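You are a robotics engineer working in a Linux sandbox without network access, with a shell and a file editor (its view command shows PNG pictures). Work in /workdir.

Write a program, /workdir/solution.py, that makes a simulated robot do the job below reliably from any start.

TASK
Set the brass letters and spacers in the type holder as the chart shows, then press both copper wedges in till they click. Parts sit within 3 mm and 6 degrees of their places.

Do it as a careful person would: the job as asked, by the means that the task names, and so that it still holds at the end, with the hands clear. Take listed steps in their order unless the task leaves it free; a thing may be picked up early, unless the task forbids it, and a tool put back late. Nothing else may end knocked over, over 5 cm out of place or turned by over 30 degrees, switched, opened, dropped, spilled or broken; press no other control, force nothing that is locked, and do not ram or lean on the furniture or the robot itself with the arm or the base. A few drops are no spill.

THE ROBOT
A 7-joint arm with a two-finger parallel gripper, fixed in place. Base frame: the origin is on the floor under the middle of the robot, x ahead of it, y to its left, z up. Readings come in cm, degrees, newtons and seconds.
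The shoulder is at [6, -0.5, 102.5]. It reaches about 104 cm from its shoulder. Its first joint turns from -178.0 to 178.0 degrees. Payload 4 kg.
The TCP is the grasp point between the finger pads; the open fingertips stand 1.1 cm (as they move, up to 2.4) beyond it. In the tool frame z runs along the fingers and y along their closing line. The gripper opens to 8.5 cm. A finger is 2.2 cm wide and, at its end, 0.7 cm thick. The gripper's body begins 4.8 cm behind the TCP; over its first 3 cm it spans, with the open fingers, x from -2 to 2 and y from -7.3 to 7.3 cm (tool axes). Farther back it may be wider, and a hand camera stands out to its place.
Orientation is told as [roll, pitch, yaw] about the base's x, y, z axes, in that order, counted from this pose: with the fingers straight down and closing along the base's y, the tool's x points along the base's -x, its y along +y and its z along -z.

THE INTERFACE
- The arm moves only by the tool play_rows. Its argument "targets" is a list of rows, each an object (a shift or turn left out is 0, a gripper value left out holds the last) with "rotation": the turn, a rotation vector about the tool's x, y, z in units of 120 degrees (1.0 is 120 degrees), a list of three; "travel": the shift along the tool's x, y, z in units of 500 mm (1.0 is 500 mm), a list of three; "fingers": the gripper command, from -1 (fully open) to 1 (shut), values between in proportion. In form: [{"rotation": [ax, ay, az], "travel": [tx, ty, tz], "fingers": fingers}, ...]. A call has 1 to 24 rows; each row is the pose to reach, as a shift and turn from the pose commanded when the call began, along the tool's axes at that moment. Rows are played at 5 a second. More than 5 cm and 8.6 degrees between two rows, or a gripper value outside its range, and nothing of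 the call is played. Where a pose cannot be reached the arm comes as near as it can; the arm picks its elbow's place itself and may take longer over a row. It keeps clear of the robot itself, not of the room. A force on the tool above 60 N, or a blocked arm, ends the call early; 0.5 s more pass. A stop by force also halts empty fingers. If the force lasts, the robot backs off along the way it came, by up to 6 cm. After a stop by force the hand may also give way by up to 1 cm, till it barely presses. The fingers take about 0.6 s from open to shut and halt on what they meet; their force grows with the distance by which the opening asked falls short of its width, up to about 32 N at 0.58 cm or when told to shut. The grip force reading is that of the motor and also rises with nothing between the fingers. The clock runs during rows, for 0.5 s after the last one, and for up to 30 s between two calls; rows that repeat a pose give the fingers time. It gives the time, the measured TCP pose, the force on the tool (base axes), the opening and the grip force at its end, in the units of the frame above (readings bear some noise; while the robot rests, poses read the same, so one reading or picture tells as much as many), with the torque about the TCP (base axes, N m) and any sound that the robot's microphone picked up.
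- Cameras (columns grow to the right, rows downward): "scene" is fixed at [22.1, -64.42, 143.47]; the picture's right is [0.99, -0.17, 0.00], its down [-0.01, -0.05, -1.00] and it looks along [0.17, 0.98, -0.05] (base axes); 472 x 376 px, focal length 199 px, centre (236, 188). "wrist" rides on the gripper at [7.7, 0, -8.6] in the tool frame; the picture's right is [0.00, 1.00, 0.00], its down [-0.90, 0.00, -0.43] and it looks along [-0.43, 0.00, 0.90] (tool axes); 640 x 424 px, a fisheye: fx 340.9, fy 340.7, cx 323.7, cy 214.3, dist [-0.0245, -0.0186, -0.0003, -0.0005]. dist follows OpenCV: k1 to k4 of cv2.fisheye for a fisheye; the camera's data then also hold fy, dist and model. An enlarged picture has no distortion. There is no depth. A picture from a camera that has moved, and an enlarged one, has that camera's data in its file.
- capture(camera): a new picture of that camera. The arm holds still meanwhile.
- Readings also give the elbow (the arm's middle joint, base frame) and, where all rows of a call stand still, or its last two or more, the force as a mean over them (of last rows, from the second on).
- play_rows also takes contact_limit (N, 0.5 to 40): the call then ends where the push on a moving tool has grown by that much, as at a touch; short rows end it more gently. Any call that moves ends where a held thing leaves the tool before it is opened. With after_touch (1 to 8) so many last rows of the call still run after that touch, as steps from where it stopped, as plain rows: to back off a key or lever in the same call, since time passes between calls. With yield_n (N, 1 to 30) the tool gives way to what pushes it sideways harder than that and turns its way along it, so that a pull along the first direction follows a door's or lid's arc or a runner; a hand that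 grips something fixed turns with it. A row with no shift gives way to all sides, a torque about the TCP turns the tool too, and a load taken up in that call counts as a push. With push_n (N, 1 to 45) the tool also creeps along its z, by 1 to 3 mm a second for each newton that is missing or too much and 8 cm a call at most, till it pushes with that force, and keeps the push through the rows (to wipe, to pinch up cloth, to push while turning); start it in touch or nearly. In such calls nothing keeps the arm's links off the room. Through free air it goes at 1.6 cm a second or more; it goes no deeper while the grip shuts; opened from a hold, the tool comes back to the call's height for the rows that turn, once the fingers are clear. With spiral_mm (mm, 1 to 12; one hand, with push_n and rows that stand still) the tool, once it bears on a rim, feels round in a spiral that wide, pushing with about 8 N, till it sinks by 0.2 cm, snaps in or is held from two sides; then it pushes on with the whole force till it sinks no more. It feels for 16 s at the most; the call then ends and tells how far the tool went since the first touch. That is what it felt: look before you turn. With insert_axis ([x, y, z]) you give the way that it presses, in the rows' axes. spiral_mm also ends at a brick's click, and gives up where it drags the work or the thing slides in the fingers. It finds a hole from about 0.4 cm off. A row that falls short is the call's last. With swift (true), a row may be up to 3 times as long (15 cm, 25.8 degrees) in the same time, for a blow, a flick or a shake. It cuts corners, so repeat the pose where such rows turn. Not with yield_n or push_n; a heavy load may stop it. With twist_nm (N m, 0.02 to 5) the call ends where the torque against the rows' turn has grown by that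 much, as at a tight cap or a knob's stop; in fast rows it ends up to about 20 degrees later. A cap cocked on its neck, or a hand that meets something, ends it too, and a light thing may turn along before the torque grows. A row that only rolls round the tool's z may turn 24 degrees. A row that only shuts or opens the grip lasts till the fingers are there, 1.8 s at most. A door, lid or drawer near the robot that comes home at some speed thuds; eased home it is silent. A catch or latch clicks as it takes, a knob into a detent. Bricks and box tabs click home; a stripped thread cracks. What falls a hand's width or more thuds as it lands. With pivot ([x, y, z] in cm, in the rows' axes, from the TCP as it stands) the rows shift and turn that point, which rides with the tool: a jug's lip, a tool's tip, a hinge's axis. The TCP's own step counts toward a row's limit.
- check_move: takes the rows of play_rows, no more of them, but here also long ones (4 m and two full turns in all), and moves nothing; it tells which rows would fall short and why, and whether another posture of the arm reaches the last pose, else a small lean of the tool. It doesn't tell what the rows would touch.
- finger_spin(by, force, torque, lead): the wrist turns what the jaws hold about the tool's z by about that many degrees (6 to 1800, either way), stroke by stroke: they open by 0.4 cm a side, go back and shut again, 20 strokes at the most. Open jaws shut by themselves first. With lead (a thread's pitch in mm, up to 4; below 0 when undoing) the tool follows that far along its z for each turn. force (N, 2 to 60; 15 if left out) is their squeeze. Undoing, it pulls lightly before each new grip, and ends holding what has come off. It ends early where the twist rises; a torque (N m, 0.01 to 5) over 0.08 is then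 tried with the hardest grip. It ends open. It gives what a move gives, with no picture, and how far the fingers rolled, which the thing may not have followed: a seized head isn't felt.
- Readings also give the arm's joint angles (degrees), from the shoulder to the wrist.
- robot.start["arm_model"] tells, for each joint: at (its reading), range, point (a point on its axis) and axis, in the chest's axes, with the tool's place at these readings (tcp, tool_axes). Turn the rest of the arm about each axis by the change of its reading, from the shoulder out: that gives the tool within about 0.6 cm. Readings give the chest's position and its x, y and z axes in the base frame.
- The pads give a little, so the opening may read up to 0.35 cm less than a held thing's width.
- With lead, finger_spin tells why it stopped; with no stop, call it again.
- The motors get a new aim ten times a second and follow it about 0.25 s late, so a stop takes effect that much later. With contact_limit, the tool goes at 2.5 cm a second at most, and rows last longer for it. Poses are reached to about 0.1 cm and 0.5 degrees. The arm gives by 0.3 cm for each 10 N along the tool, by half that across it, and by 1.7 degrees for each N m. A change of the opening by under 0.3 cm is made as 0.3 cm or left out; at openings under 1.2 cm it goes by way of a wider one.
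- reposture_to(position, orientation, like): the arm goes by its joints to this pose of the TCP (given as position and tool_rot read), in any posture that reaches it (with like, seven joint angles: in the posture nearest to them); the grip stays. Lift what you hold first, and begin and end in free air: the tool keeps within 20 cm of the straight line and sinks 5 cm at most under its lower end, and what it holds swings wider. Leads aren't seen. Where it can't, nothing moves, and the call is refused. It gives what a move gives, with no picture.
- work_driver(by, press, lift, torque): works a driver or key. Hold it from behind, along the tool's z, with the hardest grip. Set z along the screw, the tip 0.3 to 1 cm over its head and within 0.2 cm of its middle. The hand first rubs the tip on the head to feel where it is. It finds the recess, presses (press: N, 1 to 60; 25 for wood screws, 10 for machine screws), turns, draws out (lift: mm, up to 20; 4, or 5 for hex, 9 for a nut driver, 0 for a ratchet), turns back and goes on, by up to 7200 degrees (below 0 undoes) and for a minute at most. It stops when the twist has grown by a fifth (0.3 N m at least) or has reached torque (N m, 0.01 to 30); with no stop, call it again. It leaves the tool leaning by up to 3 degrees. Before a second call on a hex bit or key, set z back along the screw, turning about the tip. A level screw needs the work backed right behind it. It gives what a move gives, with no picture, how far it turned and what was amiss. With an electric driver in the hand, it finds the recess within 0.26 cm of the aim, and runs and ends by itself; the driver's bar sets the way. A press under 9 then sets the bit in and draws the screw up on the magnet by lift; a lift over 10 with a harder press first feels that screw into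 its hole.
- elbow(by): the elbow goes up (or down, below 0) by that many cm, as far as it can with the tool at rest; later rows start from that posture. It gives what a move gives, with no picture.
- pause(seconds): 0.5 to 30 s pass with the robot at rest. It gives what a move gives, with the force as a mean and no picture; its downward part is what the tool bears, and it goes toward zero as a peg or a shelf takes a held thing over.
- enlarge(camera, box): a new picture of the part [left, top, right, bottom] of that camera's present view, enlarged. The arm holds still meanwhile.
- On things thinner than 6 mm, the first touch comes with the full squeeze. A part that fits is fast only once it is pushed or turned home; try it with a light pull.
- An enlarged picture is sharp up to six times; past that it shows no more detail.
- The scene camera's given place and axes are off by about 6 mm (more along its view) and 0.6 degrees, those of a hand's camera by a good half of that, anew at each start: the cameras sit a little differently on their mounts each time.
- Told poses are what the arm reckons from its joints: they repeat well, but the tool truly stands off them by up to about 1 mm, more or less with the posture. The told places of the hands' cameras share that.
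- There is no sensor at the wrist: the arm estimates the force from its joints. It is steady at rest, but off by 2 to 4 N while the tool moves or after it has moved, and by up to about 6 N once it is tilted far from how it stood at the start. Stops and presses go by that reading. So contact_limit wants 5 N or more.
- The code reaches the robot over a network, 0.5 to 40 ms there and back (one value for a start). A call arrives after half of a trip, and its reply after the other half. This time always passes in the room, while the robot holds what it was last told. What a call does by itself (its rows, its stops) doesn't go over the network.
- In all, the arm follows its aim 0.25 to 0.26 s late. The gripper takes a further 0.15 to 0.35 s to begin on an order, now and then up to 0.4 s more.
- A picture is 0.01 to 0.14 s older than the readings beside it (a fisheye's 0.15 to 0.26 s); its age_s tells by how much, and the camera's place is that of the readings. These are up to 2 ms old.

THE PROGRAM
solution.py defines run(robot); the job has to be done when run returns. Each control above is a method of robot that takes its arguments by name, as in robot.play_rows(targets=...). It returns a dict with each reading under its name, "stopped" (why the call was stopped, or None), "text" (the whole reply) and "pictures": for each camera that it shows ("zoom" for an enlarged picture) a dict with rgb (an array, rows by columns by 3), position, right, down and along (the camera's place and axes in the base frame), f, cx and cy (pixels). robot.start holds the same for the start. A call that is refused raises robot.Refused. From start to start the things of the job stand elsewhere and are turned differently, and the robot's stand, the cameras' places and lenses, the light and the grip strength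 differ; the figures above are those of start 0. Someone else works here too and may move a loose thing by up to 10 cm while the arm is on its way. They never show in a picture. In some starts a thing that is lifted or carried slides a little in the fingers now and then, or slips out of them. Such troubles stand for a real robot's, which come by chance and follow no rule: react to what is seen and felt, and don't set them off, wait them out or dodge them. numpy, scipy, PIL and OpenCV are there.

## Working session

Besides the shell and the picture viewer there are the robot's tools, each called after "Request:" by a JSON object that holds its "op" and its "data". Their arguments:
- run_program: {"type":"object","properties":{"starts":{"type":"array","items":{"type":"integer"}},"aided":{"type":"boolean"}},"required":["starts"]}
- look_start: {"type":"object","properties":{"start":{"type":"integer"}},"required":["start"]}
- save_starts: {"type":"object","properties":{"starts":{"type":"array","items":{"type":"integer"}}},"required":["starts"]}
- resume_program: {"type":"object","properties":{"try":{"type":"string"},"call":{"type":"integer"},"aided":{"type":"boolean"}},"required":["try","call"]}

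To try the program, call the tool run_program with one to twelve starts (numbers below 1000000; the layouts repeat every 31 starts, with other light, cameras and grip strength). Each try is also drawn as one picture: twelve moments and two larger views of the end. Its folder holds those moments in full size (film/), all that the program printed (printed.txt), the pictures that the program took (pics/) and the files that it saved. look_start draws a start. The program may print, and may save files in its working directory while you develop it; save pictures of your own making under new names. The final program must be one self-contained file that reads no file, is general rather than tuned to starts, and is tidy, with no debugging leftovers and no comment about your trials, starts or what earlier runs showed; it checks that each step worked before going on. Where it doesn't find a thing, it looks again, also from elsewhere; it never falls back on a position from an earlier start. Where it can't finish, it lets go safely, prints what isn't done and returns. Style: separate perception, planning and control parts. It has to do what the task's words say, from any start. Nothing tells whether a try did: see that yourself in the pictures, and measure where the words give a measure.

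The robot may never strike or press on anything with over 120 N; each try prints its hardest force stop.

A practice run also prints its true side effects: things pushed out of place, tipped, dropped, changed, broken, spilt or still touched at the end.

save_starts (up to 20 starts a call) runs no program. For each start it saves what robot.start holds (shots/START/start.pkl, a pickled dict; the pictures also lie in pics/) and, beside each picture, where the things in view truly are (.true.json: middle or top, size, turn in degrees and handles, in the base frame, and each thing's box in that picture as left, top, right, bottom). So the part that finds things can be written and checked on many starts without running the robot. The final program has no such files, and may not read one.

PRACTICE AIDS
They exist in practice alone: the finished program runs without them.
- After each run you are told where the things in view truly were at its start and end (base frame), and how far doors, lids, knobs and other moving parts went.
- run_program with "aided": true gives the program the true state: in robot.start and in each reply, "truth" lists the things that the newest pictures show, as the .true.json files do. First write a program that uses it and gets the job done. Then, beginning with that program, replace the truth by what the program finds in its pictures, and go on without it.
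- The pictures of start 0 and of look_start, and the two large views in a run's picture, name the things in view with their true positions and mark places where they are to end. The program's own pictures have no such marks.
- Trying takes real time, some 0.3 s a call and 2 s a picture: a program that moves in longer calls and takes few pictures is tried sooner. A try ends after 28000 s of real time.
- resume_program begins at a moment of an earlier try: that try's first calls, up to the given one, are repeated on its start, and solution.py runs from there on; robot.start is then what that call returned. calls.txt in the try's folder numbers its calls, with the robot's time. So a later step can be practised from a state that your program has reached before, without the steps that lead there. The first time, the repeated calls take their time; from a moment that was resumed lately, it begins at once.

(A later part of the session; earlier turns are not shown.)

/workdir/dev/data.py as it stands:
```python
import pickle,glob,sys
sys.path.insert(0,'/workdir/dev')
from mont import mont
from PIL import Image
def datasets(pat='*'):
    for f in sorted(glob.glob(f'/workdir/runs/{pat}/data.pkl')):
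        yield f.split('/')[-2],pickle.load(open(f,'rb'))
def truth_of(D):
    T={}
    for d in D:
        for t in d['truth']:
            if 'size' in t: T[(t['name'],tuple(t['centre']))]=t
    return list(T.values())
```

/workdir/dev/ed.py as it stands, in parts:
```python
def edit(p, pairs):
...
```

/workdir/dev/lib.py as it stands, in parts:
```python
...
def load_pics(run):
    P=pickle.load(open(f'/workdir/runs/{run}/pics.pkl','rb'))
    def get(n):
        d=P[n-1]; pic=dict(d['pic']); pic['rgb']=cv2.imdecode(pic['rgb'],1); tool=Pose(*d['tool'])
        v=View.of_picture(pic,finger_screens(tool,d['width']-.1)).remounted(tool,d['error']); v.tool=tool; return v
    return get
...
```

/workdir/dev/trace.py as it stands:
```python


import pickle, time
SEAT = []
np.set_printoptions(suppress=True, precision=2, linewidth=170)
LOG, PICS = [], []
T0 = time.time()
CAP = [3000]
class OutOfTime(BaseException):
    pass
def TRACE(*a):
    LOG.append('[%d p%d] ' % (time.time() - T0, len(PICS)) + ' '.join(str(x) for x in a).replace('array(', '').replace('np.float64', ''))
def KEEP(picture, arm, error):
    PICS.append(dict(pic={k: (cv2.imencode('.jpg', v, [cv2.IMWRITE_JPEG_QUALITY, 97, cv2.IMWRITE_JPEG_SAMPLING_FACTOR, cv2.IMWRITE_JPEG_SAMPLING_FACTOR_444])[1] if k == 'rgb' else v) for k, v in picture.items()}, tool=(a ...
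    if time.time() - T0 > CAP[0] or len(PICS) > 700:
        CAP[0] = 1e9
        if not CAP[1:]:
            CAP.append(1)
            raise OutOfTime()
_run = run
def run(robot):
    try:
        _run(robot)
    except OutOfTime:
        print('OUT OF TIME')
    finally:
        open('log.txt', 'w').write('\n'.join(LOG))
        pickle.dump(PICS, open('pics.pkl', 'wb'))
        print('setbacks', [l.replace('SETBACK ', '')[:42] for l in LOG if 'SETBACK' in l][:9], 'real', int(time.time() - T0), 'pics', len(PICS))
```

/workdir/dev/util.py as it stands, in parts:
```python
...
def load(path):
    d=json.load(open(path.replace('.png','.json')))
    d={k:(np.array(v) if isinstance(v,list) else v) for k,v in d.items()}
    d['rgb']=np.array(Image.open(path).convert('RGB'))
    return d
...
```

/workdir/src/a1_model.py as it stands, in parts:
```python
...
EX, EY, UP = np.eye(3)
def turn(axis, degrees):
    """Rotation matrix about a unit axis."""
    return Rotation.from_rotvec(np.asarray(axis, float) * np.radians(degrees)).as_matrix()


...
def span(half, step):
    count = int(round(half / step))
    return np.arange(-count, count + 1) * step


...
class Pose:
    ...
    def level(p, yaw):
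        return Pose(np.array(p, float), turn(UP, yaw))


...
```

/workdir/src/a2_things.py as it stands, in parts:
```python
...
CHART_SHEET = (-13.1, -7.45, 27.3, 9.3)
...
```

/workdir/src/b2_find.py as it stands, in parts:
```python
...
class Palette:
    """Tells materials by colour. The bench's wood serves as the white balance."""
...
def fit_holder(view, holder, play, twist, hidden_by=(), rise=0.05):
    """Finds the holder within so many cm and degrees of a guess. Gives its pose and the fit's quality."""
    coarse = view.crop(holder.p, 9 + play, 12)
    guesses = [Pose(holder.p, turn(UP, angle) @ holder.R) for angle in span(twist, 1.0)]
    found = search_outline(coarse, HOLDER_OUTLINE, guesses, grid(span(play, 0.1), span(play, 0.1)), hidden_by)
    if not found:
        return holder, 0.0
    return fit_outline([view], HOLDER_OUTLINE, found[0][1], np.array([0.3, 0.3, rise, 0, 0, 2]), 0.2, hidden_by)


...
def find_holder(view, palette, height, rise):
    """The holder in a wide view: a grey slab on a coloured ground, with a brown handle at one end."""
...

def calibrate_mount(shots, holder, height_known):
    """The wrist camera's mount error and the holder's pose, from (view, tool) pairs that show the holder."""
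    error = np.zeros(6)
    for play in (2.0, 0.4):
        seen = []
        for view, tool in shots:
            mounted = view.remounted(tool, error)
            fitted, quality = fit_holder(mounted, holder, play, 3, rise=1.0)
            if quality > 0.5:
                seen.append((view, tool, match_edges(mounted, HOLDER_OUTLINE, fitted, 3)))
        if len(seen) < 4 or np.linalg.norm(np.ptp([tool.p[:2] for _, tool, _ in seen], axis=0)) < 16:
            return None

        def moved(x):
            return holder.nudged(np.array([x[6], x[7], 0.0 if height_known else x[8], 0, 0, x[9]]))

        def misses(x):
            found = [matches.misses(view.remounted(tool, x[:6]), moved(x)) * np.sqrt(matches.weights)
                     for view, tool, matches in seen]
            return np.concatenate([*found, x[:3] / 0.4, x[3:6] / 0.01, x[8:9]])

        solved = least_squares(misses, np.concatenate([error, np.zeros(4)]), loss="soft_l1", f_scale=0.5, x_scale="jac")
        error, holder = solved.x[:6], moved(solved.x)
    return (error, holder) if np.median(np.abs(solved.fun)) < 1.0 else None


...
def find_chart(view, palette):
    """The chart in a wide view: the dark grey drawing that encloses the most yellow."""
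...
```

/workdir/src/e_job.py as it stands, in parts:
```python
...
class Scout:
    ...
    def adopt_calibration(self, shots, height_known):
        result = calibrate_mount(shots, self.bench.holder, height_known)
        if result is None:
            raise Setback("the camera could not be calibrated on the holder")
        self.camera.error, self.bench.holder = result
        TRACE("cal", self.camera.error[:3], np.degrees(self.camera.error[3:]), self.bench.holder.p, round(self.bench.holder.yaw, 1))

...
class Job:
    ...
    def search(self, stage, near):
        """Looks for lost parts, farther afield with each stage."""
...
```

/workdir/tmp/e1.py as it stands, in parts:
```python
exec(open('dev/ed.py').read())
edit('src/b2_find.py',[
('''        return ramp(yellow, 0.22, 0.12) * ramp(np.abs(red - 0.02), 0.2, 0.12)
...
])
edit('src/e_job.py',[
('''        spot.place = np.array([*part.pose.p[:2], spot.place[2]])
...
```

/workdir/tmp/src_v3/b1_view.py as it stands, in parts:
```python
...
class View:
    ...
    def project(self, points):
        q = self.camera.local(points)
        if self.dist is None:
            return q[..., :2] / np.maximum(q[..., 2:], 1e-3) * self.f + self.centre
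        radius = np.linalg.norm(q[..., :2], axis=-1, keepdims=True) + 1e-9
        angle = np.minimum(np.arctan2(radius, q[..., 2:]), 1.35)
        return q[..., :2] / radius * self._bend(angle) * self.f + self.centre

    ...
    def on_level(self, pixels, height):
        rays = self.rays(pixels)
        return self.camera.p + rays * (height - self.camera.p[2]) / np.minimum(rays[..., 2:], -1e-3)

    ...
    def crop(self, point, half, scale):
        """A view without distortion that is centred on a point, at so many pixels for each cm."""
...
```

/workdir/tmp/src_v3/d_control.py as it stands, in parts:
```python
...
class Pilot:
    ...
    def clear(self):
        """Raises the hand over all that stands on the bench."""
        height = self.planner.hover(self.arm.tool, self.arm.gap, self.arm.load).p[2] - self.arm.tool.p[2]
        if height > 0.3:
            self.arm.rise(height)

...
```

View /workdir/tmp/m.png

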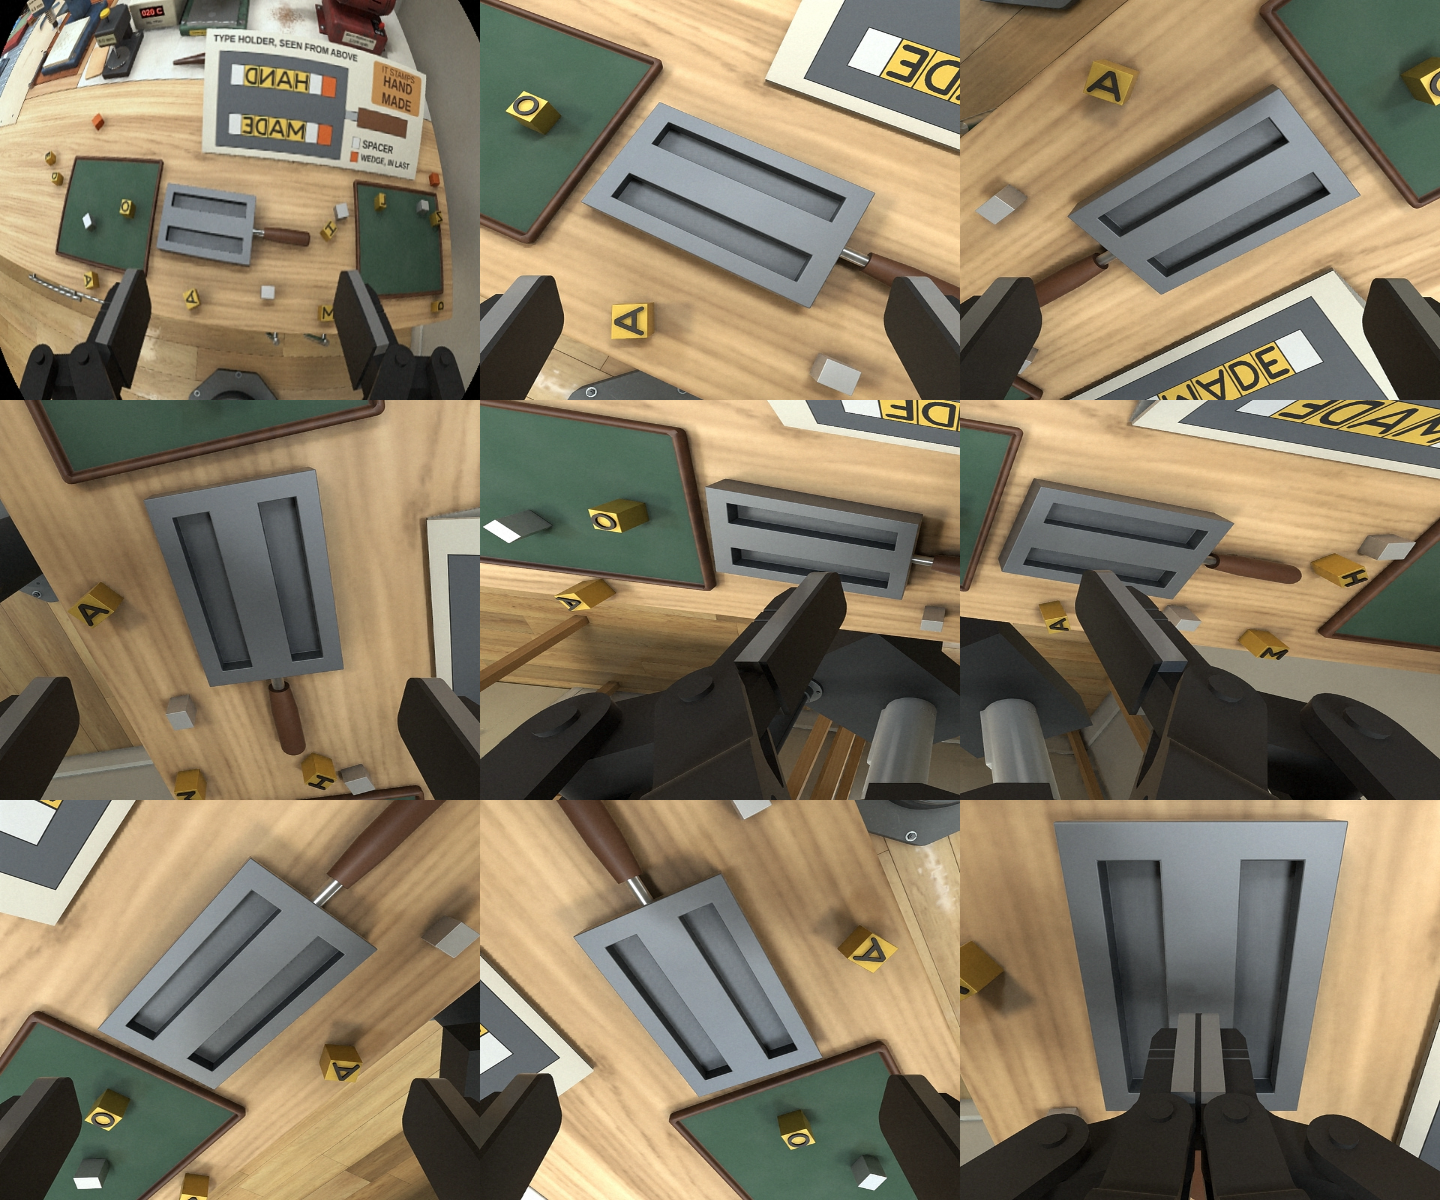

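```bash
cd /workdir && cat src/b1_view.py; grep -h "\] cal" runs/02*/log.txt runs/01[789]*/log.txt | awk '{$1="";$2="";print}' | cut -c1-60 | awk 'NR%2==0' | head -40
```

```text
# ======================================================================================
# Perception
# ======================================================================================


class View:
    """A picture with its camera. The camera's axes are right, down and along."""

    def __init__(self, rgb, camera, f, centre, dist=None, screens=()):
        self.rgb, self.camera, self.dist = rgb, camera, dist
        self.f, self.centre = np.array(f, float), np.array(centre, float)
        self.screens = list(screens)

    @staticmethod
    def of_picture(picture, screens=()):
        axes = np.array([picture["right"], picture["down"], picture["along"]], float).T
        camera = Pose(np.array(picture["position"], float), Rotation.from_matrix(axes).as_matrix())
        dist = picture["dist"] if picture.get("model") == "fisheye" else None
        f = (picture["f"], picture.get("fy", picture["f"]))
        centre = (picture["cx"] - PIXEL_MIDDLE, picture["cy"] - PIXEL_MIDDLE)
        return View(np.asarray(picture["rgb"], np.float32), camera, f, centre, dist, screens)

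    def remounted(self, tool, error):
        """The same picture, with the camera moved on the tool by the mount's error."""
        step = np.concatenate([tool.R @ error[:3], tool.R @ error[3:]])
        return View(self.rgb, self.camera.nudged(step), self.f, self.centre, self.dist, self.screens)

    def _bend(self, angle):
        return angle * (1 + sum(k * angle ** (2 * n + 2) for n, k in enumerate(self.dist)))

    def project(self, points):
        q = self.camera.local(points)
        if self.dist is None:
            return q[..., :2] / np.maximum(q[..., 2:], 1e-3) * self.f + self.centre
        radius = np.linalg.norm(q[..., :2], axis=-1, keepdims=True) + 1e-9
        angle = np.minimum(np.arctan2(radius, q[..., 2:]), 1.35)
        return q[..., :2] / radius * self._bend(angle) * self.f + self.centre

    def rays(self, pixels):
        q = (np.asarray(pixels, float) - self.centre) / self.f
        if self.dist is not None:
            radius = np.linalg.norm(q, axis=-1, keepdims=True) + 1e-9
            angles = np.linspace(0, 1.35, 200)
            q = q / radius * np.tan(np.interp(radius, self._bend(angles), angles))
        return np.concatenate([q, np.ones_like(q[..., :1])], axis=-1) @ self.camera.R.T

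    def on_level(self, pixels, height):
        rays = self.rays(pixels)
        return self.camera.p + rays * (height - self.camera.p[2]) / np.minimum(rays[..., 2:], -1e-3)

    def scale(self, point):
        """Pixels for each cm at a point."""
        return self.f[0] / np.linalg.norm(point - self.camera.p)

    def shows(self, points, hidden_by=(), margin=2):
        pixels = self.project(points)
        inside = np.all((pixels > margin) & (pixels < np.array(self.rgb.shape[1::-1]) - 1 - margin), axis=-1)
        if self.dist is not None:
            inside &= np.linalg.norm((pixels - self.centre) / self.f, axis=-1) < FISHEYE_FIELD
        for box in [*self.screens, *hidden_by]:
            inside &= ~box.hides(self.camera.p, points)
        return inside

    def sample(self, points, image=None):
        """The picture's values at a two-dimensional array of points."""
        pixels = self.project(points).astype(np.float32)
        image = self.rgb if image is None else image
        return cv2.remap(image, pixels, None, cv2.INTER_LINEAR, borderMode=cv2.BORDER_REPLICATE)

    def smoothed_to(self, point, scale):
        excess = self.scale(point) / scale
        return cv2.GaussianBlur(self.rgb, (0, 0), 0.45 * excess) if excess > 1.3 else self.rgb

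    def rectify(self, frame, half, scale):
        """The frame's x-y plane as a picture (rows run along y), with the plane's points."""
        xs, ys = np.meshgrid(span(half[0], 1 / scale), span(half[1], 1 / scale))
        points = frame(np.stack([xs, ys, 0 * xs], axis=-1))
        return self.sample(points, self.smoothed_to(frame.p, scale)), points

    def crop(self, point, half, scale):
        """A view without distortion that is centred on a point, at so many pixels for each cm."""
        along = (point - self.camera.p) / np.linalg.norm(point - self.camera.p)
        right = np.cross(self.camera.R[:, 1], along)
        right /= np.linalg.norm(right)
        axes = np.array([right, np.cross(along, right), along]).T
        rgb, points = self.rectify(Pose(point, axes), (half, half), scale)
        f, middle = scale * np.linalg.norm(point - self.camera.p), (len(rgb) - 1) / 2
        return View(rgb, Pose(self.camera.p, axes), (f, f), (middle, middle), None, self.screens)

    @cached_property
    def tones(self):
        """Log brightness and two boosted log colour ratios: steps in them mark edges."""
        red, green, blue = cv2.split(np.log(cv2.GaussianBlur(self.rgb, (0, 0), 0.9) + 12))
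        return cv2.merge([(red + green + blue) / 3, 2.0 * (red - green), 1.2 * (green - blue)])

    @cached_property
    def edge_maps(self):
        """How much of an edge each pixel holds, for each of EDGE_BINS directions of its normal."""
        across = cv2.Sobel(self.tones, cv2.CV_32F, 1, 0, scale=1 / 8)
        down = cv2.Sobel(self.tones, cv2.CV_32F, 0, 1, scale=1 / 8)
        xx, yy, xy = (np.sum(a * b, axis=-1) for a, b in ((across, across), (down, down), (across, down)))
        size = np.sqrt(xx + yy)
        direction = 0.5 * np.arctan2(2 * xy, xx - yy)
        amount = size / (size + 0.04)
        return np.array([amount * np.cos(direction - k * np.pi / EDGE_BINS) ** 8 for k in range(EDGE_BINS)])


PIXEL_MIDDLE = 0.5
FISHEYE_FIELD = 0.97
EDGE_BINS = 16


def edge_pieces(view, outline, pose, hidden_by=()):
    """The outline's pieces in view: middles in the thing's frame, pixels, half spans and normals."""
    seen = outline.seen(pose.local(view.camera.p))
    middle, reach = outline.middle[seen], outline.reach[seen]
    pixels = view.project(pose(middle))
    spans = view.project(pose(middle + reach)) - pixels
    length = np.linalg.norm(spans, axis=1)
    keep = view.shows(pose(middle), hidden_by) & (length > 0.2 * np.linalg.norm(reach, axis=1) * view.scale(pose.p))
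    normals = spans[:, ::-1] * (1, -1) / (length[:, None] + 1e-9)
    return middle[keep], pixels[keep], spans[keep], normals[keep]


def search_outline(view, outline, poses, shifts, hidden_by=()):
    """Tries each pose with each shift; gives (score, pose) with the best shift of each pose."""
    found = []
    for pose in poses:
        middle, _, spans, normals = edge_pieces(view, outline, pose, hidden_by)
        if len(middle) < 4:
            continue
        bins = np.round(np.arctan2(normals[:, 1], normals[:, 0]) / np.pi * EDGE_BINS).astype(int) % EDGE_BINS
        pixels = np.round(view.project(pose(middle)[None] + shifts[:, None])).astype(int)
        pixels = np.clip(pixels, 0, np.array(view.rgb.shape[1::-1]) - 1)
        weights = np.linalg.norm(spans, axis=1)
        scores = view.edge_maps[bins[None], pixels[..., 1], pixels[..., 0]] @ weights / weights.sum()
        best = int(np.argmax(scores))
        found.append((float(scores[best]), pose.shifted(shifts[best])))
    return sorted(found, key=lambda entry: -entry[0])


@dataclass
class EdgeMatches:
    """Points of an outline, where the picture has their edges, and how much each counts."""
    points: np.ndarray
    pixels: np.ndarray
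    normals: np.ndarray
    lengths: np.ndarray
    strengths: np.ndarray

    @property
    def weights(self):
        return self.strengths / (self.strengths + 0.015) * self.lengths / self.lengths.max()

    def misses(self, view, pose):
        return np.sum((view.project(pose(self.points)) - self.pixels) * self.normals, axis=1)


def match_edges(view, outline, pose, reach, hidden_by=()):
    """Seeks each piece's edge up to so many pixels to both sides of it."""
    middle, pixels, spans, normals = edge_pieces(view, outline, pose, hidden_by)
    if len(middle) < 4:
        return None
    steps = span(np.ceil(reach) + 2, 1.0)
    taps = np.linspace(-0.75, 0.75, 5)
    at = pixels[:, None, None] + spans[:, None, None] * taps[:, None, None] + normals[:, None, None] * steps[:, None]
    values = cv2.remap(view.tones, at.reshape(-1, len(steps), 2).astype(np.float32), None, cv2.INTER_LINEAR,
                       borderMode=cv2.BORDER_REPLICATE).reshape(len(middle), len(taps), len(steps), 3).mean(axis=1)
    slope = np.linalg.norm(values[:, 2:] - values[:, :-2], axis=-1) / 2
    before, here, after = slope[:, :-2], slope[:, 1:-1], slope[:, 2:]
    offsets = steps[2:-2]
    merit = np.sqrt(here) * ((here >= before) & (here > after)) * np.exp(-(offsets / reach) ** 2)
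    rows, best = np.arange(len(middle)), np.argmax(merit, axis=1)
    before, here, after = before[rows, best], here[rows, best], after[rows, best]
    shift = offsets[best] + np.clip((after - before) / (2 * (2 * here - before - after) + 1e-9), -0.5, 0.5)
    return EdgeMatches(middle, pixels + normals * shift[:, None], normals, np.linalg.norm(spans, axis=1),
                       here * (merit[rows, best] > 0))


def fit_outline(views, outline, pose, freedom, reach, hidden_by=(), axes=np.eye(3), tolerance=0.03):
    """Moves an outline onto the edges in one or more pictures.

    freedom: how far the pose may be off, as three shifts and three turns along the given axes.
    Gives the pose and the share of the outline that lies on edges, within the tolerance.
    """
    scale = min(view.scale(pose.p) for view in views)
    basis = np.kron(np.eye(2), axes) * np.concatenate([freedom[:3], np.radians(freedom[3:])])
    tolerance = max(tolerance * scale, 0.9)
    amounts, fitted, matches = np.zeros(6), pose, []

    def misses_at(pose):
        return np.concatenate([found.misses(view, pose) for view, found in zip(views, matches)])

    for width in np.geomspace(max(reach * scale, 2.5 * tolerance), 2.5 * tolerance, 4):
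        matches = [match_edges(view, outline, fitted, width, hidden_by) for view in views]
        if not all(matches):
            return pose, 0.0
        worth = np.concatenate([found.weights for found in matches])
        slopes = np.array([misses_at(pose.nudged(basis @ (amounts + 1e-3 * unit))) for unit in np.eye(6)])
        slopes = (slopes - misses_at(fitted)).T / 1e-3
        for softness in (0.6, 0.35, 0.2):
            misses = misses_at(fitted)
            weighted = slopes.T * worth / (1 + (misses / (softness * width)) ** 2) ** 2 / tolerance ** 2
            amounts = amounts - np.linalg.solve(weighted @ slopes + np.eye(6), weighted @ misses + amounts)
            fitted = pose.nudged(basis @ amounts)
    agreement = np.exp(-(misses_at(fitted) / (1.5 * tolerance)) ** 2)
    return fitted, float(worth @ agreement / sum(found.lengths.sum() / found.lengths.max() for found in matches))


def meeting_point(views, points):
    """The point nearest to the lines of sight from each view's camera through its own point."""
    sights = [point - view.camera.p for view, point in zip(views, points)]
    across = [np.eye(3) - np.outer(sight, sight) / (sight @ sight) for sight in sights]
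    return np.linalg.solve(sum(across) + 1e-3 * np.eye(3), sum(a @ point for a, point in zip(across, points)) + 1e-3 * points[0])
  cal [-0.43 0.14 0.13] [-0.28 0.27 0.52] [29.44 48.32 90.5 
  cal [ 0.15 0.17 -0.25] [ 0.01 0.16 -0.04] [33.23 47.58 90.
  cal [ 0.54 -0.11 -0.3 ] [-0.05 -0.16 -0.18] [37.78 47.78 9
  cal [0.18 0.27 0.16] [-0.04 -0.18 -0.13] [33.45 37.66 90.4
  cal [-0.15 0.04 0.24] [0.07 0.24 0.1 ] [36.44 35.27 90.45]
  cal [-0.19 0.27 0.27] [ 0.12 0.18 -0.03] [35.47 43.65 90.4
  cal [ 0.16 0.09 -0.27] [ 0.3 0.27 -0.28] [44.91 40.68 90.4
  cal [-0.12 0.16 -0.15] [0.1 0.01 0.35] [24.96 39.5 90.44] 
  cal [ 0.04 -0.16 0.08] [-0.04 0.04 0.1 ] [33.49 37.65 90.4
  cal [-0.06 0.01 0.07] [ 0.07 0.14 -0.08] [36.44 35.16 90.4
  cal [ 0.22 0.22 -0.25] [-0.62 0.3 -0.26] [27.37 52.22 90.4
  cal [-0.36 -0.01 1.25] [ 0.05 0.37 -0.05] [35.44 43.65 90.
  cal [ 0.28 -0.25 -0.08] [-0.05 -0.01 -0.38] [29.47 48.39 9
  cal [ 0.1 -0.02 -0.08] [-0. -0.07 0.39] [44.94 40.69 90.44
  cal [-0.07 0.29 0.11] [0.09 0.35 0.3 ] [40.18 48.01 90.39]
  cal [0.03 0.11 0.08] [0.26 0.45 0.08] [24.93 39.58 90.45] 
  cal [-0.18 -0.11 -0.23] [ 0.1 -0.14 0.29] [37.95 47.67 90.
  cal [-0.55 0.36 0.37] [ 0.27 0.18 -0.12] [34.26 37.14 90.4
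  cal [-0.13 -0.24 0.15] [ 0.03 -0.61 -0.16] [33.49 37.65 90
  cal [ 0.46 0.17 -0.67] [ 0.39 -0.07 -0.4 ] [33.39 36.31 90
  cal [ 0.16 -0.29 -0.14] [ 0.12 -0.28 0.24] [36.43 35.3 90.
  cal [ 0.42 0.03 -0.72] [ 0.14 0.46 -0.11] [33.26 47.57 90.
  cal [-0.79 -0.03 0.38] [ 0.29 -0.05 -0.14] [27.37 52.26 90
  cal [ 0.03 -0.31 -0.88] [0.02 0.03 0.25] [34.24 37.11 90.5
  cal [-0.39 -0.21 -0.45] [-0.14 0.01 -0.09] [35.53 43.62 90
  cal [-0.41 0.24 0.16] [-0.05 0.19 0.62] [29.44 48.32 90.47
  cal [-0.36 -0.37 0.53] [ 0.05 0.08 -0.3 ] [45.02 40.54 90.
  cal [-0.08 0.29 0.02] [-0.39 -0.02 1.73] [40.17 47.93 90.4
  cal [-0.08 0.15 -0.02] [-0.17 0.05 0.46] [40.16 47.95 90.4
  cal [-0.08 -0.03 0.01] [ 0.05 0.03 -0.04] [24.96 39.55 90.
  cal [ 0.55 -0.13 -0.28] [-0.1 -0.18 -0.2 ] [37.79 47.78 90
  cal [0.19 0.26 0.16] [-0.09 -0.22 -0.16] [33.45 37.66 90.4
  cal [-0.36 0.18 0.69] [ 0.33 0.06 -0.01] [33.36 36.29 90.5
  cal [-0.18 0.05 0.19] [0.1 0.27 0.04] [36.44 35.25 90.5 ] 
```

```bash
cd /workdir && cat > dev/cal_test.py <<'E'
exec(open('/workdir/dev/lib.py').read())
import os
def shots_of(run,ns=None):
    P=pickle.load(open(f'/workdir/runs/{run}/pics.pkl','rb')); L=open(f'/workdir/runs/{run}/log.txt').read().split('\n')
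    cal=[l for l in L if '] cal ' in l][0]; last=int(re.search(r'p(\d+)',cal).group(1))
    get=load_pics(run); out=[]; first=None
    for n in ns or range(1,last+1):
        v=get(n)
        if v.dist is not None: first=v; out=[]; continue
        out.append((v,v.tool))
    pal=Palette(first); ch=find_chart(first,pal)
    h=find_holder(first,pal,ch(EY*CHART_SHEET[1])[2]+2,2.0)
    return out,h
if __name__=='__main__':
    for ns in (range(1,9),range(10,18),range(18,26)):
        shots,h=shots_of('022_start124',ns)
        print('first',h.p,h.yaw)
        _f=fit_holder; Q=[]
        def fit_holder(view,hh,*a,**k):
            r=_f(view,hh,*a,**k); Q.append((round(r[1],2),*np.round(r[0].p-hh.p,1))); return r
        _l=least_squares
        def least_squares(*a,**k):
            r=_l(*a,**k); print('  Q',[tuple(float(x) for x in q) for q in Q]); Q.clear(); print('  x',r.x,np.median(np.abs(r.fun))); return r
        r=calibrate_mount(shots,h,False); print(r and r[0],Q)
        if r:
            r=calibrate_mount(shots,Pose.level((*r[1].p[:2],90.5),r[1].yaw),True); print(r and r[0],[tuple(float(x) for x in q) for q in Q])
        fit_holder=_f; least_squares=_l
E
python3 dev/cal_test.py
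```

```text
first [34.93 43.05 91.53] -47.3878918969366
  Q [(0.87, 0.3, -0.1, 0.1), (0.86, 0.3, 0.6, 0.2), (0.89, 0.4, 0.8, 0.3), (0.9, 0.7, 0.8, 0.3), (0.89, 0.6, 0.8, 0.3), (0.88, 0.7, 0.6, 0.3), (0.85, 0.6, 0.4, 0.3)]
  x [-0.35 -0.01  1.25  0.    0.01 -0.    0.51  0.61 -1.06  0.  ] 0.23590609436102303
  Q [(0.87, 0.0, -0.0, -0.0), (0.87, 0.0, 0.0, -0.0), (0.9, 0.0, 0.0, 0.0), (0.9, -0.0, 0.0, -0.0), (0.89, 0.0, -0.0, -0.0), (0.89, -0.0, 0.0, -0.0), (0.86, 0.0, 0.0, -0.0)]
  x [-0.36 -0.01  1.25  0.    0.01 -0.   -0.    0.   -0.    0.  ] 0.2290010316913651
[-0.36 -0.01  1.25  0.    0.01 -0.  ] []
None [(0.87, -0.2, -0.7, 1.1), (0.31, 0.1, 0.3, 0.4), (0.33, -0.0, 0.1, 0.2), (0.44, -0.4, -0.2, 0.2), (0.4, 0.1, -0.6, -0.1), (0.37, -0.0, -0.2, 0.2), (0.52, 0.0, -0.1, 0.1)]
first [35.44 43.73 90.52] -47.37385924044719
None [(0.37, np.float64(-0.3), np.float64(-0.2), np.float64(0.5)), (0.42, np.float64(-0.1), np.float64(0.1), np.float64(-0.0)), (0.57, np.float64(0.0), np.float64(0.1), np.float64(0.5)), (0.41, np.float64(-1.0), np.float64(0.3), np.float64(0.2)), (0.32, np.float64(0.0), np.float64(-0.9), np.float64(-0.2)), (0.45, np.float64(0.2), np.float64(-0.2), np.float64(0.3)), (0.59, np.float64(-0.0), np.float64(-0.2), np.float64(0.2))]
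first [34.88 43.09 91.54] -47.51352199453539
  Q [(0.87, 0.4, -0.1, 0.1), (0.85, 0.3, 0.6, 0.2), (0.9, 0.5, 0.7, 0.2), (0.88, 0.8, 0.8, 0.3), (0.89, 0.7, 0.7, 0.3), (0.88, 0.7, 0.5, 0.3), (0.84, 0.6, 0.3, 0.3)]
  x [-0.29  0.01  1.28  0.    0.   -0.    0.55  0.55 -1.07  0.  ] 0.1854072224005659
  Q [(0.87, -0.0, 0.0, 0.0), (0.86, 0.0, -0.0, -0.0), (0.9, 0.0, -0.0, -0.0), (0.9, 0.1, 0.0, 0.1), (0.9, 0.0, 0.0, 0.0), (0.88, -0.0, 0.0, 0.0), (0.85, 0.0, 0.0, 0.0)]
  x [-0.29  0.01  1.29  0.    0.   -0.   -0.    0.   -0.    0.  ] 0.18139076249518765
[-0.29  0.01  1.29  0.    0.   -0.  ] []
None [(0.4, -0.3, -0.4, 0.5), (0.41, -0.0, 0.3, -0.1), (0.57, 0.0, 0.2, 0.6), (0.43, -1.0, 0.4, 0.1), (0.29, -0.1, -0.8, -0.1), (0.52, 0.1, -0.1, 0.2), (0.56, 0.0, -0.1, 0.1)]
```

```bash
cd /workdir && grep "\] cal \|\] touch\|Prepar" runs/022_start127/log.txt runs/022_start12[56]/log.txt| cut -c1-150; head -12 runs/022_start127/log.txt | cut -c1-150; python3 - <<'E'
exec(open('dev/ed.py').read())
edit('src/b2_find.py',[
('''    """Finds the holder within so many cm and degrees of a guess. Gives its pose and the fit's quality."""
    coarse = view.crop(holder.p, 9 + play, 12)
    guesses = [Pose(holder.p, turn(UP, angle) @ holder.R) for angle in span(twist, 1.0)]
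''','''    """Finds the holder within so many cm, degrees and cm of height of a guess. Gives its pose and the fit's quality."""
    coarse = view.crop(holder.p, 9 + play, 12)
    guesses = [Pose(view.on_level(view.project(holder.p), holder.p[2] + height), turn(UP, angle) @ holder.R)
               for angle in span(twist, 1.0) for height in span(rise, 0.7)]
'''),
('''def calibrate_mount(shots, holder, height_known):
    """The wrist camera's mount error and the holder's pose, from (view, tool) pairs that show the holder."""
    error = np.zeros(6)
    for play in (2.0, 0.4):
''','''def calibrate_mount(shots, error, holder, height_known):
    """Improves the wrist camera's mount error and the holder's pose, from (view, tool) pairs that show the holder."""
    for play, rise in ((2.0, 2.1), (0.4, 0.3)):
'''),
('''fit_holder(mounted, holder, play, 3, rise=1.0)''','''fit_holder(mounted, holder, play, 3, rise=rise)'''),
('''x[:3] / 0.4, x[3:6] / 0.01''','''x[:3] / 0.5, x[3:6] / 0.01'''),
])
edit('src/e_job.py',[('calibrate_mount(shots, self.bench.holder, height_known)','calibrate_mount(shots, self.camera.error, self.bench.holder, height_known)')])
s=open('dev/cal_test.py').read()
s=s[:s.index("if __name__")]+'''
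def one(a):
    run,ns=a; import time
    try: shots,h=shots_of(run,ns)
    except Exception as e: return run,'ERR %r'%e
    t=time.time(); r=calibrate_mount(shots,np.zeros(6),h,False)
    if not r: return run,'FAIL 1'
    r2=calibrate_mount(shots,r[0],Pose.level((*r[1].p[:2],90.5),r[1].yaw),True)
    if not r2: return run,'FAIL 2'
    return run,'%d first z %.1f | %s %s %.2f | %s %s %.1fs'%(len(shots),h.p[2],r[0][:3],np.degrees(r[0][3:]),r[1].p[2],r2[0][:3],np.degrees(r2[0][3:]),time.time()-t)
if __name__=='__main__':
    from multiprocessing import Pool
    jobs=[('022_start124',ns) for ns in (range(1,9),range(10,18),range(18,26))]+[(d,None) for d in sorted(os.listdir('/workdir/runs')) if d[:3]>='021']
    with Pool(2) as p:
        for run,r in p.imap(one,jobs): print(run,r)
'''
open('dev/cal_test.py','w').write(s)
E
python3 dev/cal_test.py
```

```text
runs/022_start127/log.txt:[33 p8] cal [-0.07  0.29  0.11] [0.09 0.35 0.3 ] [40.18 48.01 90.39] -44.3
runs/022_start127/log.txt:[49 p9] touch 0.1
runs/022_start127/log.txt:[54 p9] cal [-0.03  0.3   0.04] [0.1  0.28 0.31] [40.17 48.   90.49] -44.3
runs/022_start125/log.txt:[34 p8] cal [ 0.28 -0.25 -0.08] [-0.05 -0.01 -0.38] [29.47 48.39 90.55] -41.8
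runs/022_start125/log.txt:[48 p9] touch -0.02
runs/022_start125/log.txt:[52 p9] cal [ 0.27 -0.26 -0.06] [-0.05  0.02 -0.39] [29.47 48.39 90.53] -41.8
runs/022_start126/log.txt:[34 p8] cal [ 0.1  -0.02 -0.08] [-0.   -0.07  0.39] [44.94 40.69 90.44] -45.0
runs/022_start126/log.txt:[57 p11] touch 0.07
runs/022_start126/log.txt:[62 p11] cal [ 0.15  0.03 -0.15] [ 0.09 -0.16  0.43] [46.45 39.16 90.51] -45.0
[33 p8] cal [-0.07  0.29  0.11] [0.09 0.35 0.3 ] [40.18 48.01 90.39] -44.3
[42 p9] holder 0.85 [-0.01 -0.01  0.  ] 0.0
[49 p9] touch 0.1
[54 p9] cal [-0.03  0.3   0.04] [0.1  0.28 0.31] [40.17 48.   90.49] -44.3
[62 p11] chart [['s', 'D', 'N', 'A', 'H', 's', 'w'], ['s', 'E', 'D', 'A', 'M', 's', 'w']]
[81 p17] trays [([-32.83, -14.17,   0.  ]), 135), ([ 23.  , -15.33,   0.  ]), 135)]
[81 p17] spots s0.74(24,-14) b0.71(34,-1) c0.64(13,-26) s0.66(24,-20) b0.40(15,-20) b0.67(18,-11) b0.46(24,-25) s0.66(6,-24) s0.30(-2,-28) b0.22(3,-22
[87 p19] exam steel 0.73 [-38.  -25.8   1.4] ('spacer', [ 8.97, 62.98, 89.49]), (1.0), 135) 0.87 False
[87 p19]   head 0.28
[90 p21] exam brass 0.75 [-32.39 -24.43   1.4 ] ('M', [14.4 , 59.81, 89.58]), (1.0), -4) 0.86 False
[95 p23] exam brass 0.41 [-27.  -14.4   1.4] ('O', [25.02, 63.56, 90.09]), (1.0), -47) 0.89 False
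[101 p25] exam copper 0.76 [-17.87 -22.25   1.4 ] ('wedge', [25.71, 51.09, 89.28]), (-0.0), 71) 0.86 False
022_start124 7 first z 91.5 | [-0.36 -0.01  1.25] [ 0.05  0.38 -0.05] 90.46 | [-0.34 -0.01  1.22] [ 0.07  0.34 -0.04] 16.1s
022_start124 7 first z 90.5 | [-0.33 -0.01  1.34] [ 0.03  0.24 -0.03] 90.43 | [-0.29 -0.    1.29] [ 0.06  0.14 -0.  ] 14.5s
022_start124 7 first z 91.5 | [-0.29  0.01  1.29] [ 0.17  0.19 -0.1 ] 90.47 | [-0.28  0.02  1.26] [ 0.18  0.17 -0.09] 15.3s
021_start62 7 first z 90.8 | [-0.19  0.27  0.27] [ 0.12  0.18 -0.02] 90.45 | [-0.17  0.28  0.23] [ 0.14  0.14 -0.01] 14.2s
021_start64 7 first z 90.1 | [ 0.16  0.09 -0.27] [ 0.3   0.27 -0.28] 90.48 | [ 0.17  0.09 -0.28] [ 0.3   0.25 -0.28] 13.7s
021_start66 7 first z 90.5 | [-0.12  0.16 -0.15] [0.1  0.01 0.35] 90.44 | [-0.08  0.16 -0.19] [ 0.11 -0.07  0.36] 13.7s
021_start69 7 first z 90.5 | [ 0.04 -0.16  0.08] [-0.04  0.04  0.1 ] 90.46 | [ 0.03 -0.15  0.03] [-0.02  0.06  0.11] 13.4s
021_start71 7 first z 90.5 | [-0.06  0.01  0.07] [ 0.07  0.14 -0.08] 90.40 | [-0.01  0.04  0.  ] [ 0.12  0.02 -0.04] 13.7s
021_start73 7 first z 90.2 | [ 0.22  0.22 -0.25] [-0.62  0.3  -0.26] 90.46 | [ 0.23  0.23 -0.29] [-0.61  0.28 -0.24] 13.4s
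022_start124 7 first z 91.5 | [-0.36 -0.01  1.25] [ 0.05  0.38 -0.05] 90.46 | [-0.34 -0.01  1.22] [ 0.07  0.34 -0.04] 16.3s
022_start125 7 first z 90.3 | [ 0.28 -0.25 -0.08] [-0.05 -0.   -0.38] 90.55 | [ 0.25 -0.27 -0.04] [-0.07  0.06 -0.4 ] 13.0s
022_start126 7 first z 90.3 | [ 0.1  -0.02 -0.08] [-0.   -0.08  0.38] 90.44 | [ 0.11 -0.02 -0.14] [-0.   -0.09  0.38] 14.0s
022_start127 7 first z 90.3 | [-0.07  0.29  0.11] [0.09 0.35 0.3 ] 90.39 | [-0.03  0.3   0.03] [0.1  0.27 0.3 ] 15.7s
022_start128 7 first z 90.6 | [0.03 0.11 0.08] [0.25 0.45 0.08] 90.46 | [0.05 0.11 0.04] [0.26 0.41 0.09] 14.7s
022_start129 7 first z 90.2 | [-0.18 -0.11 -0.23] [ 0.1  -0.14  0.29] 90.31 | [-0.12 -0.1  -0.38] [ 0.12 -0.26  0.3 ] 14.3s
022_start130 7 first z 91.1 | [-0.55  0.36  0.37] [ 0.27  0.18 -0.12] 90.48 | [-0.53  0.37  0.35] [ 0.27  0.14 -0.11] 14.6s
022_start131 7 first z 90.8 | [-0.13 -0.24  0.15] [ 0.03 -0.61 -0.16] 90.45 | [-0.14 -0.22  0.1 ] [ 0.06 -0.57 -0.15] 13.7s
022_start132 7 first z 89.8 | [ 0.46  0.17 -0.67] [ 0.39 -0.07 -0.4 ] 90.53 | [ 0.45  0.17 -0.65] [ 0.39 -0.04 -0.41] 15.0s
022_start133 7 first z 90.4 | [ 0.16 -0.29 -0.14] [ 0.12 -0.27  0.24] 90.51 | [ 0.15 -0.29 -0.14] [ 0.12 -0.26  0.24] 16.0s
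022_start134 7 first z 89.5 | [ 0.42  0.03 -0.72] [ 0.14  0.46 -0.11] 90.47 | [ 0.44  0.03 -0.75] [ 0.15  0.43 -0.1 ] 16.0s
022_start135 7 first z 91.2 | [-0.79 -0.03  0.38] [ 0.29 -0.05 -0.14] 90.55 | [-0.83 -0.04  0.4 ] [ 0.26  0.05 -0.15] 12.3s
```

```bash
cd /workdir && head -8 runs/018_start3/log.txt | cut -c1-150; head -6 runs/022_start131/log.txt runs/022_start133/log.txt runs/020_start11/log.txt| cut -c1-150;  grep -n "\] holder 0.[0-5]" runs/022_start1{26,31,33}/log.txt runs/020_start11/log.txt | head; cat > tmp/t3.py <<'E'
exec(open('/workdir/dev/cal_test.py').read().split("def one")[0])
shots,h=shots_of('018_start3')
for v,t in shots:
    r,q=fit_holder(v,h,3,8,rise=2.1); print(t.p,round(q,2),r.p,round(r.yaw,1))
print(calibrate_mount(shots,np.zeros(6),h,False))
E
python3 tmp/t3.py
```

```text
[23 p6] cal [-0.08  0.29  0.02] [-0.39 -0.02  1.73] [40.17 47.93 90.43] -45.5
[38 p6] touch 0.09
[40 p6] cal [-0.05  0.42 -0.06] [-0.41 -0.07  2.49] [40.16 47.93 90.52] -46.3
[47 p8] chart [['s', 'D', 'N', 'A', 'H', 's', 'w'], ['s', 'E', 'D', 'A', 'M', 's', 'w']]
[62 p14] trays [([ 23.67, -14.33,   0.  ]), 133), ([-32.  , -15.33,   0.  ]), 133)]
[62 p14] spots s0.73(38,-17) c0.70(14,-25) s0.73(24,-13) b0.74(34,-0) s0.74(24,-20) b0.51(16,-19) b0.70(18,-10) b0.47(24,-24) s0.26(38,-12) s0.25(43,-
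[66 p16] exam steel 0.76 [-36.8 -26.8   1.4] ('spacer', [ 8.93, 62.86, 89.52]), (1.0), 133) 0.83 False
[66 p16]   head 0.3
==> runs/022_start131/log.txt <==
[10 p2] reposture [107.1  -9.9  64.  132.1 -29.3  18.3  53.2] [ 36.57  -2.58   0.   130.69 -52.46  25.62  75.03]
[38 p8] cal [-0.13 -0.24  0.15] [ 0.03 -0.61 -0.16] [33.49 37.65 90.45] -92.9
[46 p9] holder 0.48 [-0.25 -0.82  0.  ] 0.1
[53 p11] holder 0.88 [0.05 0.06 0.  ] -0.1
[60 p11] touch 0.06
[64 p11] cal [-0.13 -0.22  0.1 ] [ 0.06 -0.62 -0.16] [33.56 38.92 90.51] -92.9

==> runs/022_start133/log.txt <==
[13 p3] reposture [ 91.5  -7.4  56.  133.1 -39.6  19.5  63.6] [ 31.17  -2.76   0.   131.68 -53.79  25.1   76.81]
[41 p9] cal [ 0.16 -0.29 -0.14] [ 0.12 -0.28  0.24] [36.43 35.3  90.51] -46.2
[51 p10] holder 0.22 [0.47 0.38 0.  ] -1.0
[59 p12] holder 0.86 [-0.03 -0.02  0.  ] -0.0
[66 p12] touch -0.01
[70 p12] cal [ 0.17 -0.29 -0.13] [ 0.12 -0.32  0.25] [37.32 34.37 90.5 ] -46.2

==> runs/020_start11/log.txt <==
[28 p8] cal [ 0.33  0.02 -0.22] [ 0.04  0.34 -0.02] [27.43 52.2  90.43] -40.4
[35 p9] holder 0.31 [0.11 0.52 0.  ] 0.8
[42 p11] holder 0.86 [ 0.08 -0.05  0.  ] -0.1
[47 p11] touch -1.76
[53 p13] chart [['s', 'D', 'N', 'A', 'H', 's', 'w'], ['s', 'E', 'D', 'A', 'M', 's', 'w']]
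[70 p19] trays [([ 23.  , -15.33,   0.  ]), 135), ([-29.33, -15.33,   0.  ]), 135)]
runs/022_start126/log.txt:2:[42 p9] holder 0.28 [ 0.05 -0.77  0.  ] 0.6
runs/022_start126/log.txt:40:[263 p65] holder 0.37 [ 0.08 -0.78  0.  ] 0.2
runs/022_start131/log.txt:3:[46 p9] holder 0.48 [-0.25 -0.82  0.  ] 0.1
runs/022_start131/log.txt:39:[240 p58] holder 0.41 [-0.36  0.22  0.  ] -0.4
runs/022_start133/log.txt:3:[51 p10] holder 0.22 [0.47 0.38 0.  ] -1.0
runs/022_start133/log.txt:39:[232 p63] holder 0.43 [0.14 0.38 0.  ] -0.6
runs/020_start11/log.txt:2:[35 p9] holder 0.31 [0.11 0.52 0.  ] 0.8
[ 37.94  45.09 102.33] 0.9 [40.11 48.05 90.49] -43.7
[ 37.74  47.97 102.74] 0.86 [40.12 47.8  90.44] -43.7
[ 38.97  50.22 102.67] 0.88 [40.01 47.94 90.46] -43.8
[ 42.2   47.8  102.67] 0.89 [40.26 48.08 90.41] -43.8
[ 40.63  45.99 102.74] 0.86 [40.33 47.89 90.43] -43.7
None
```

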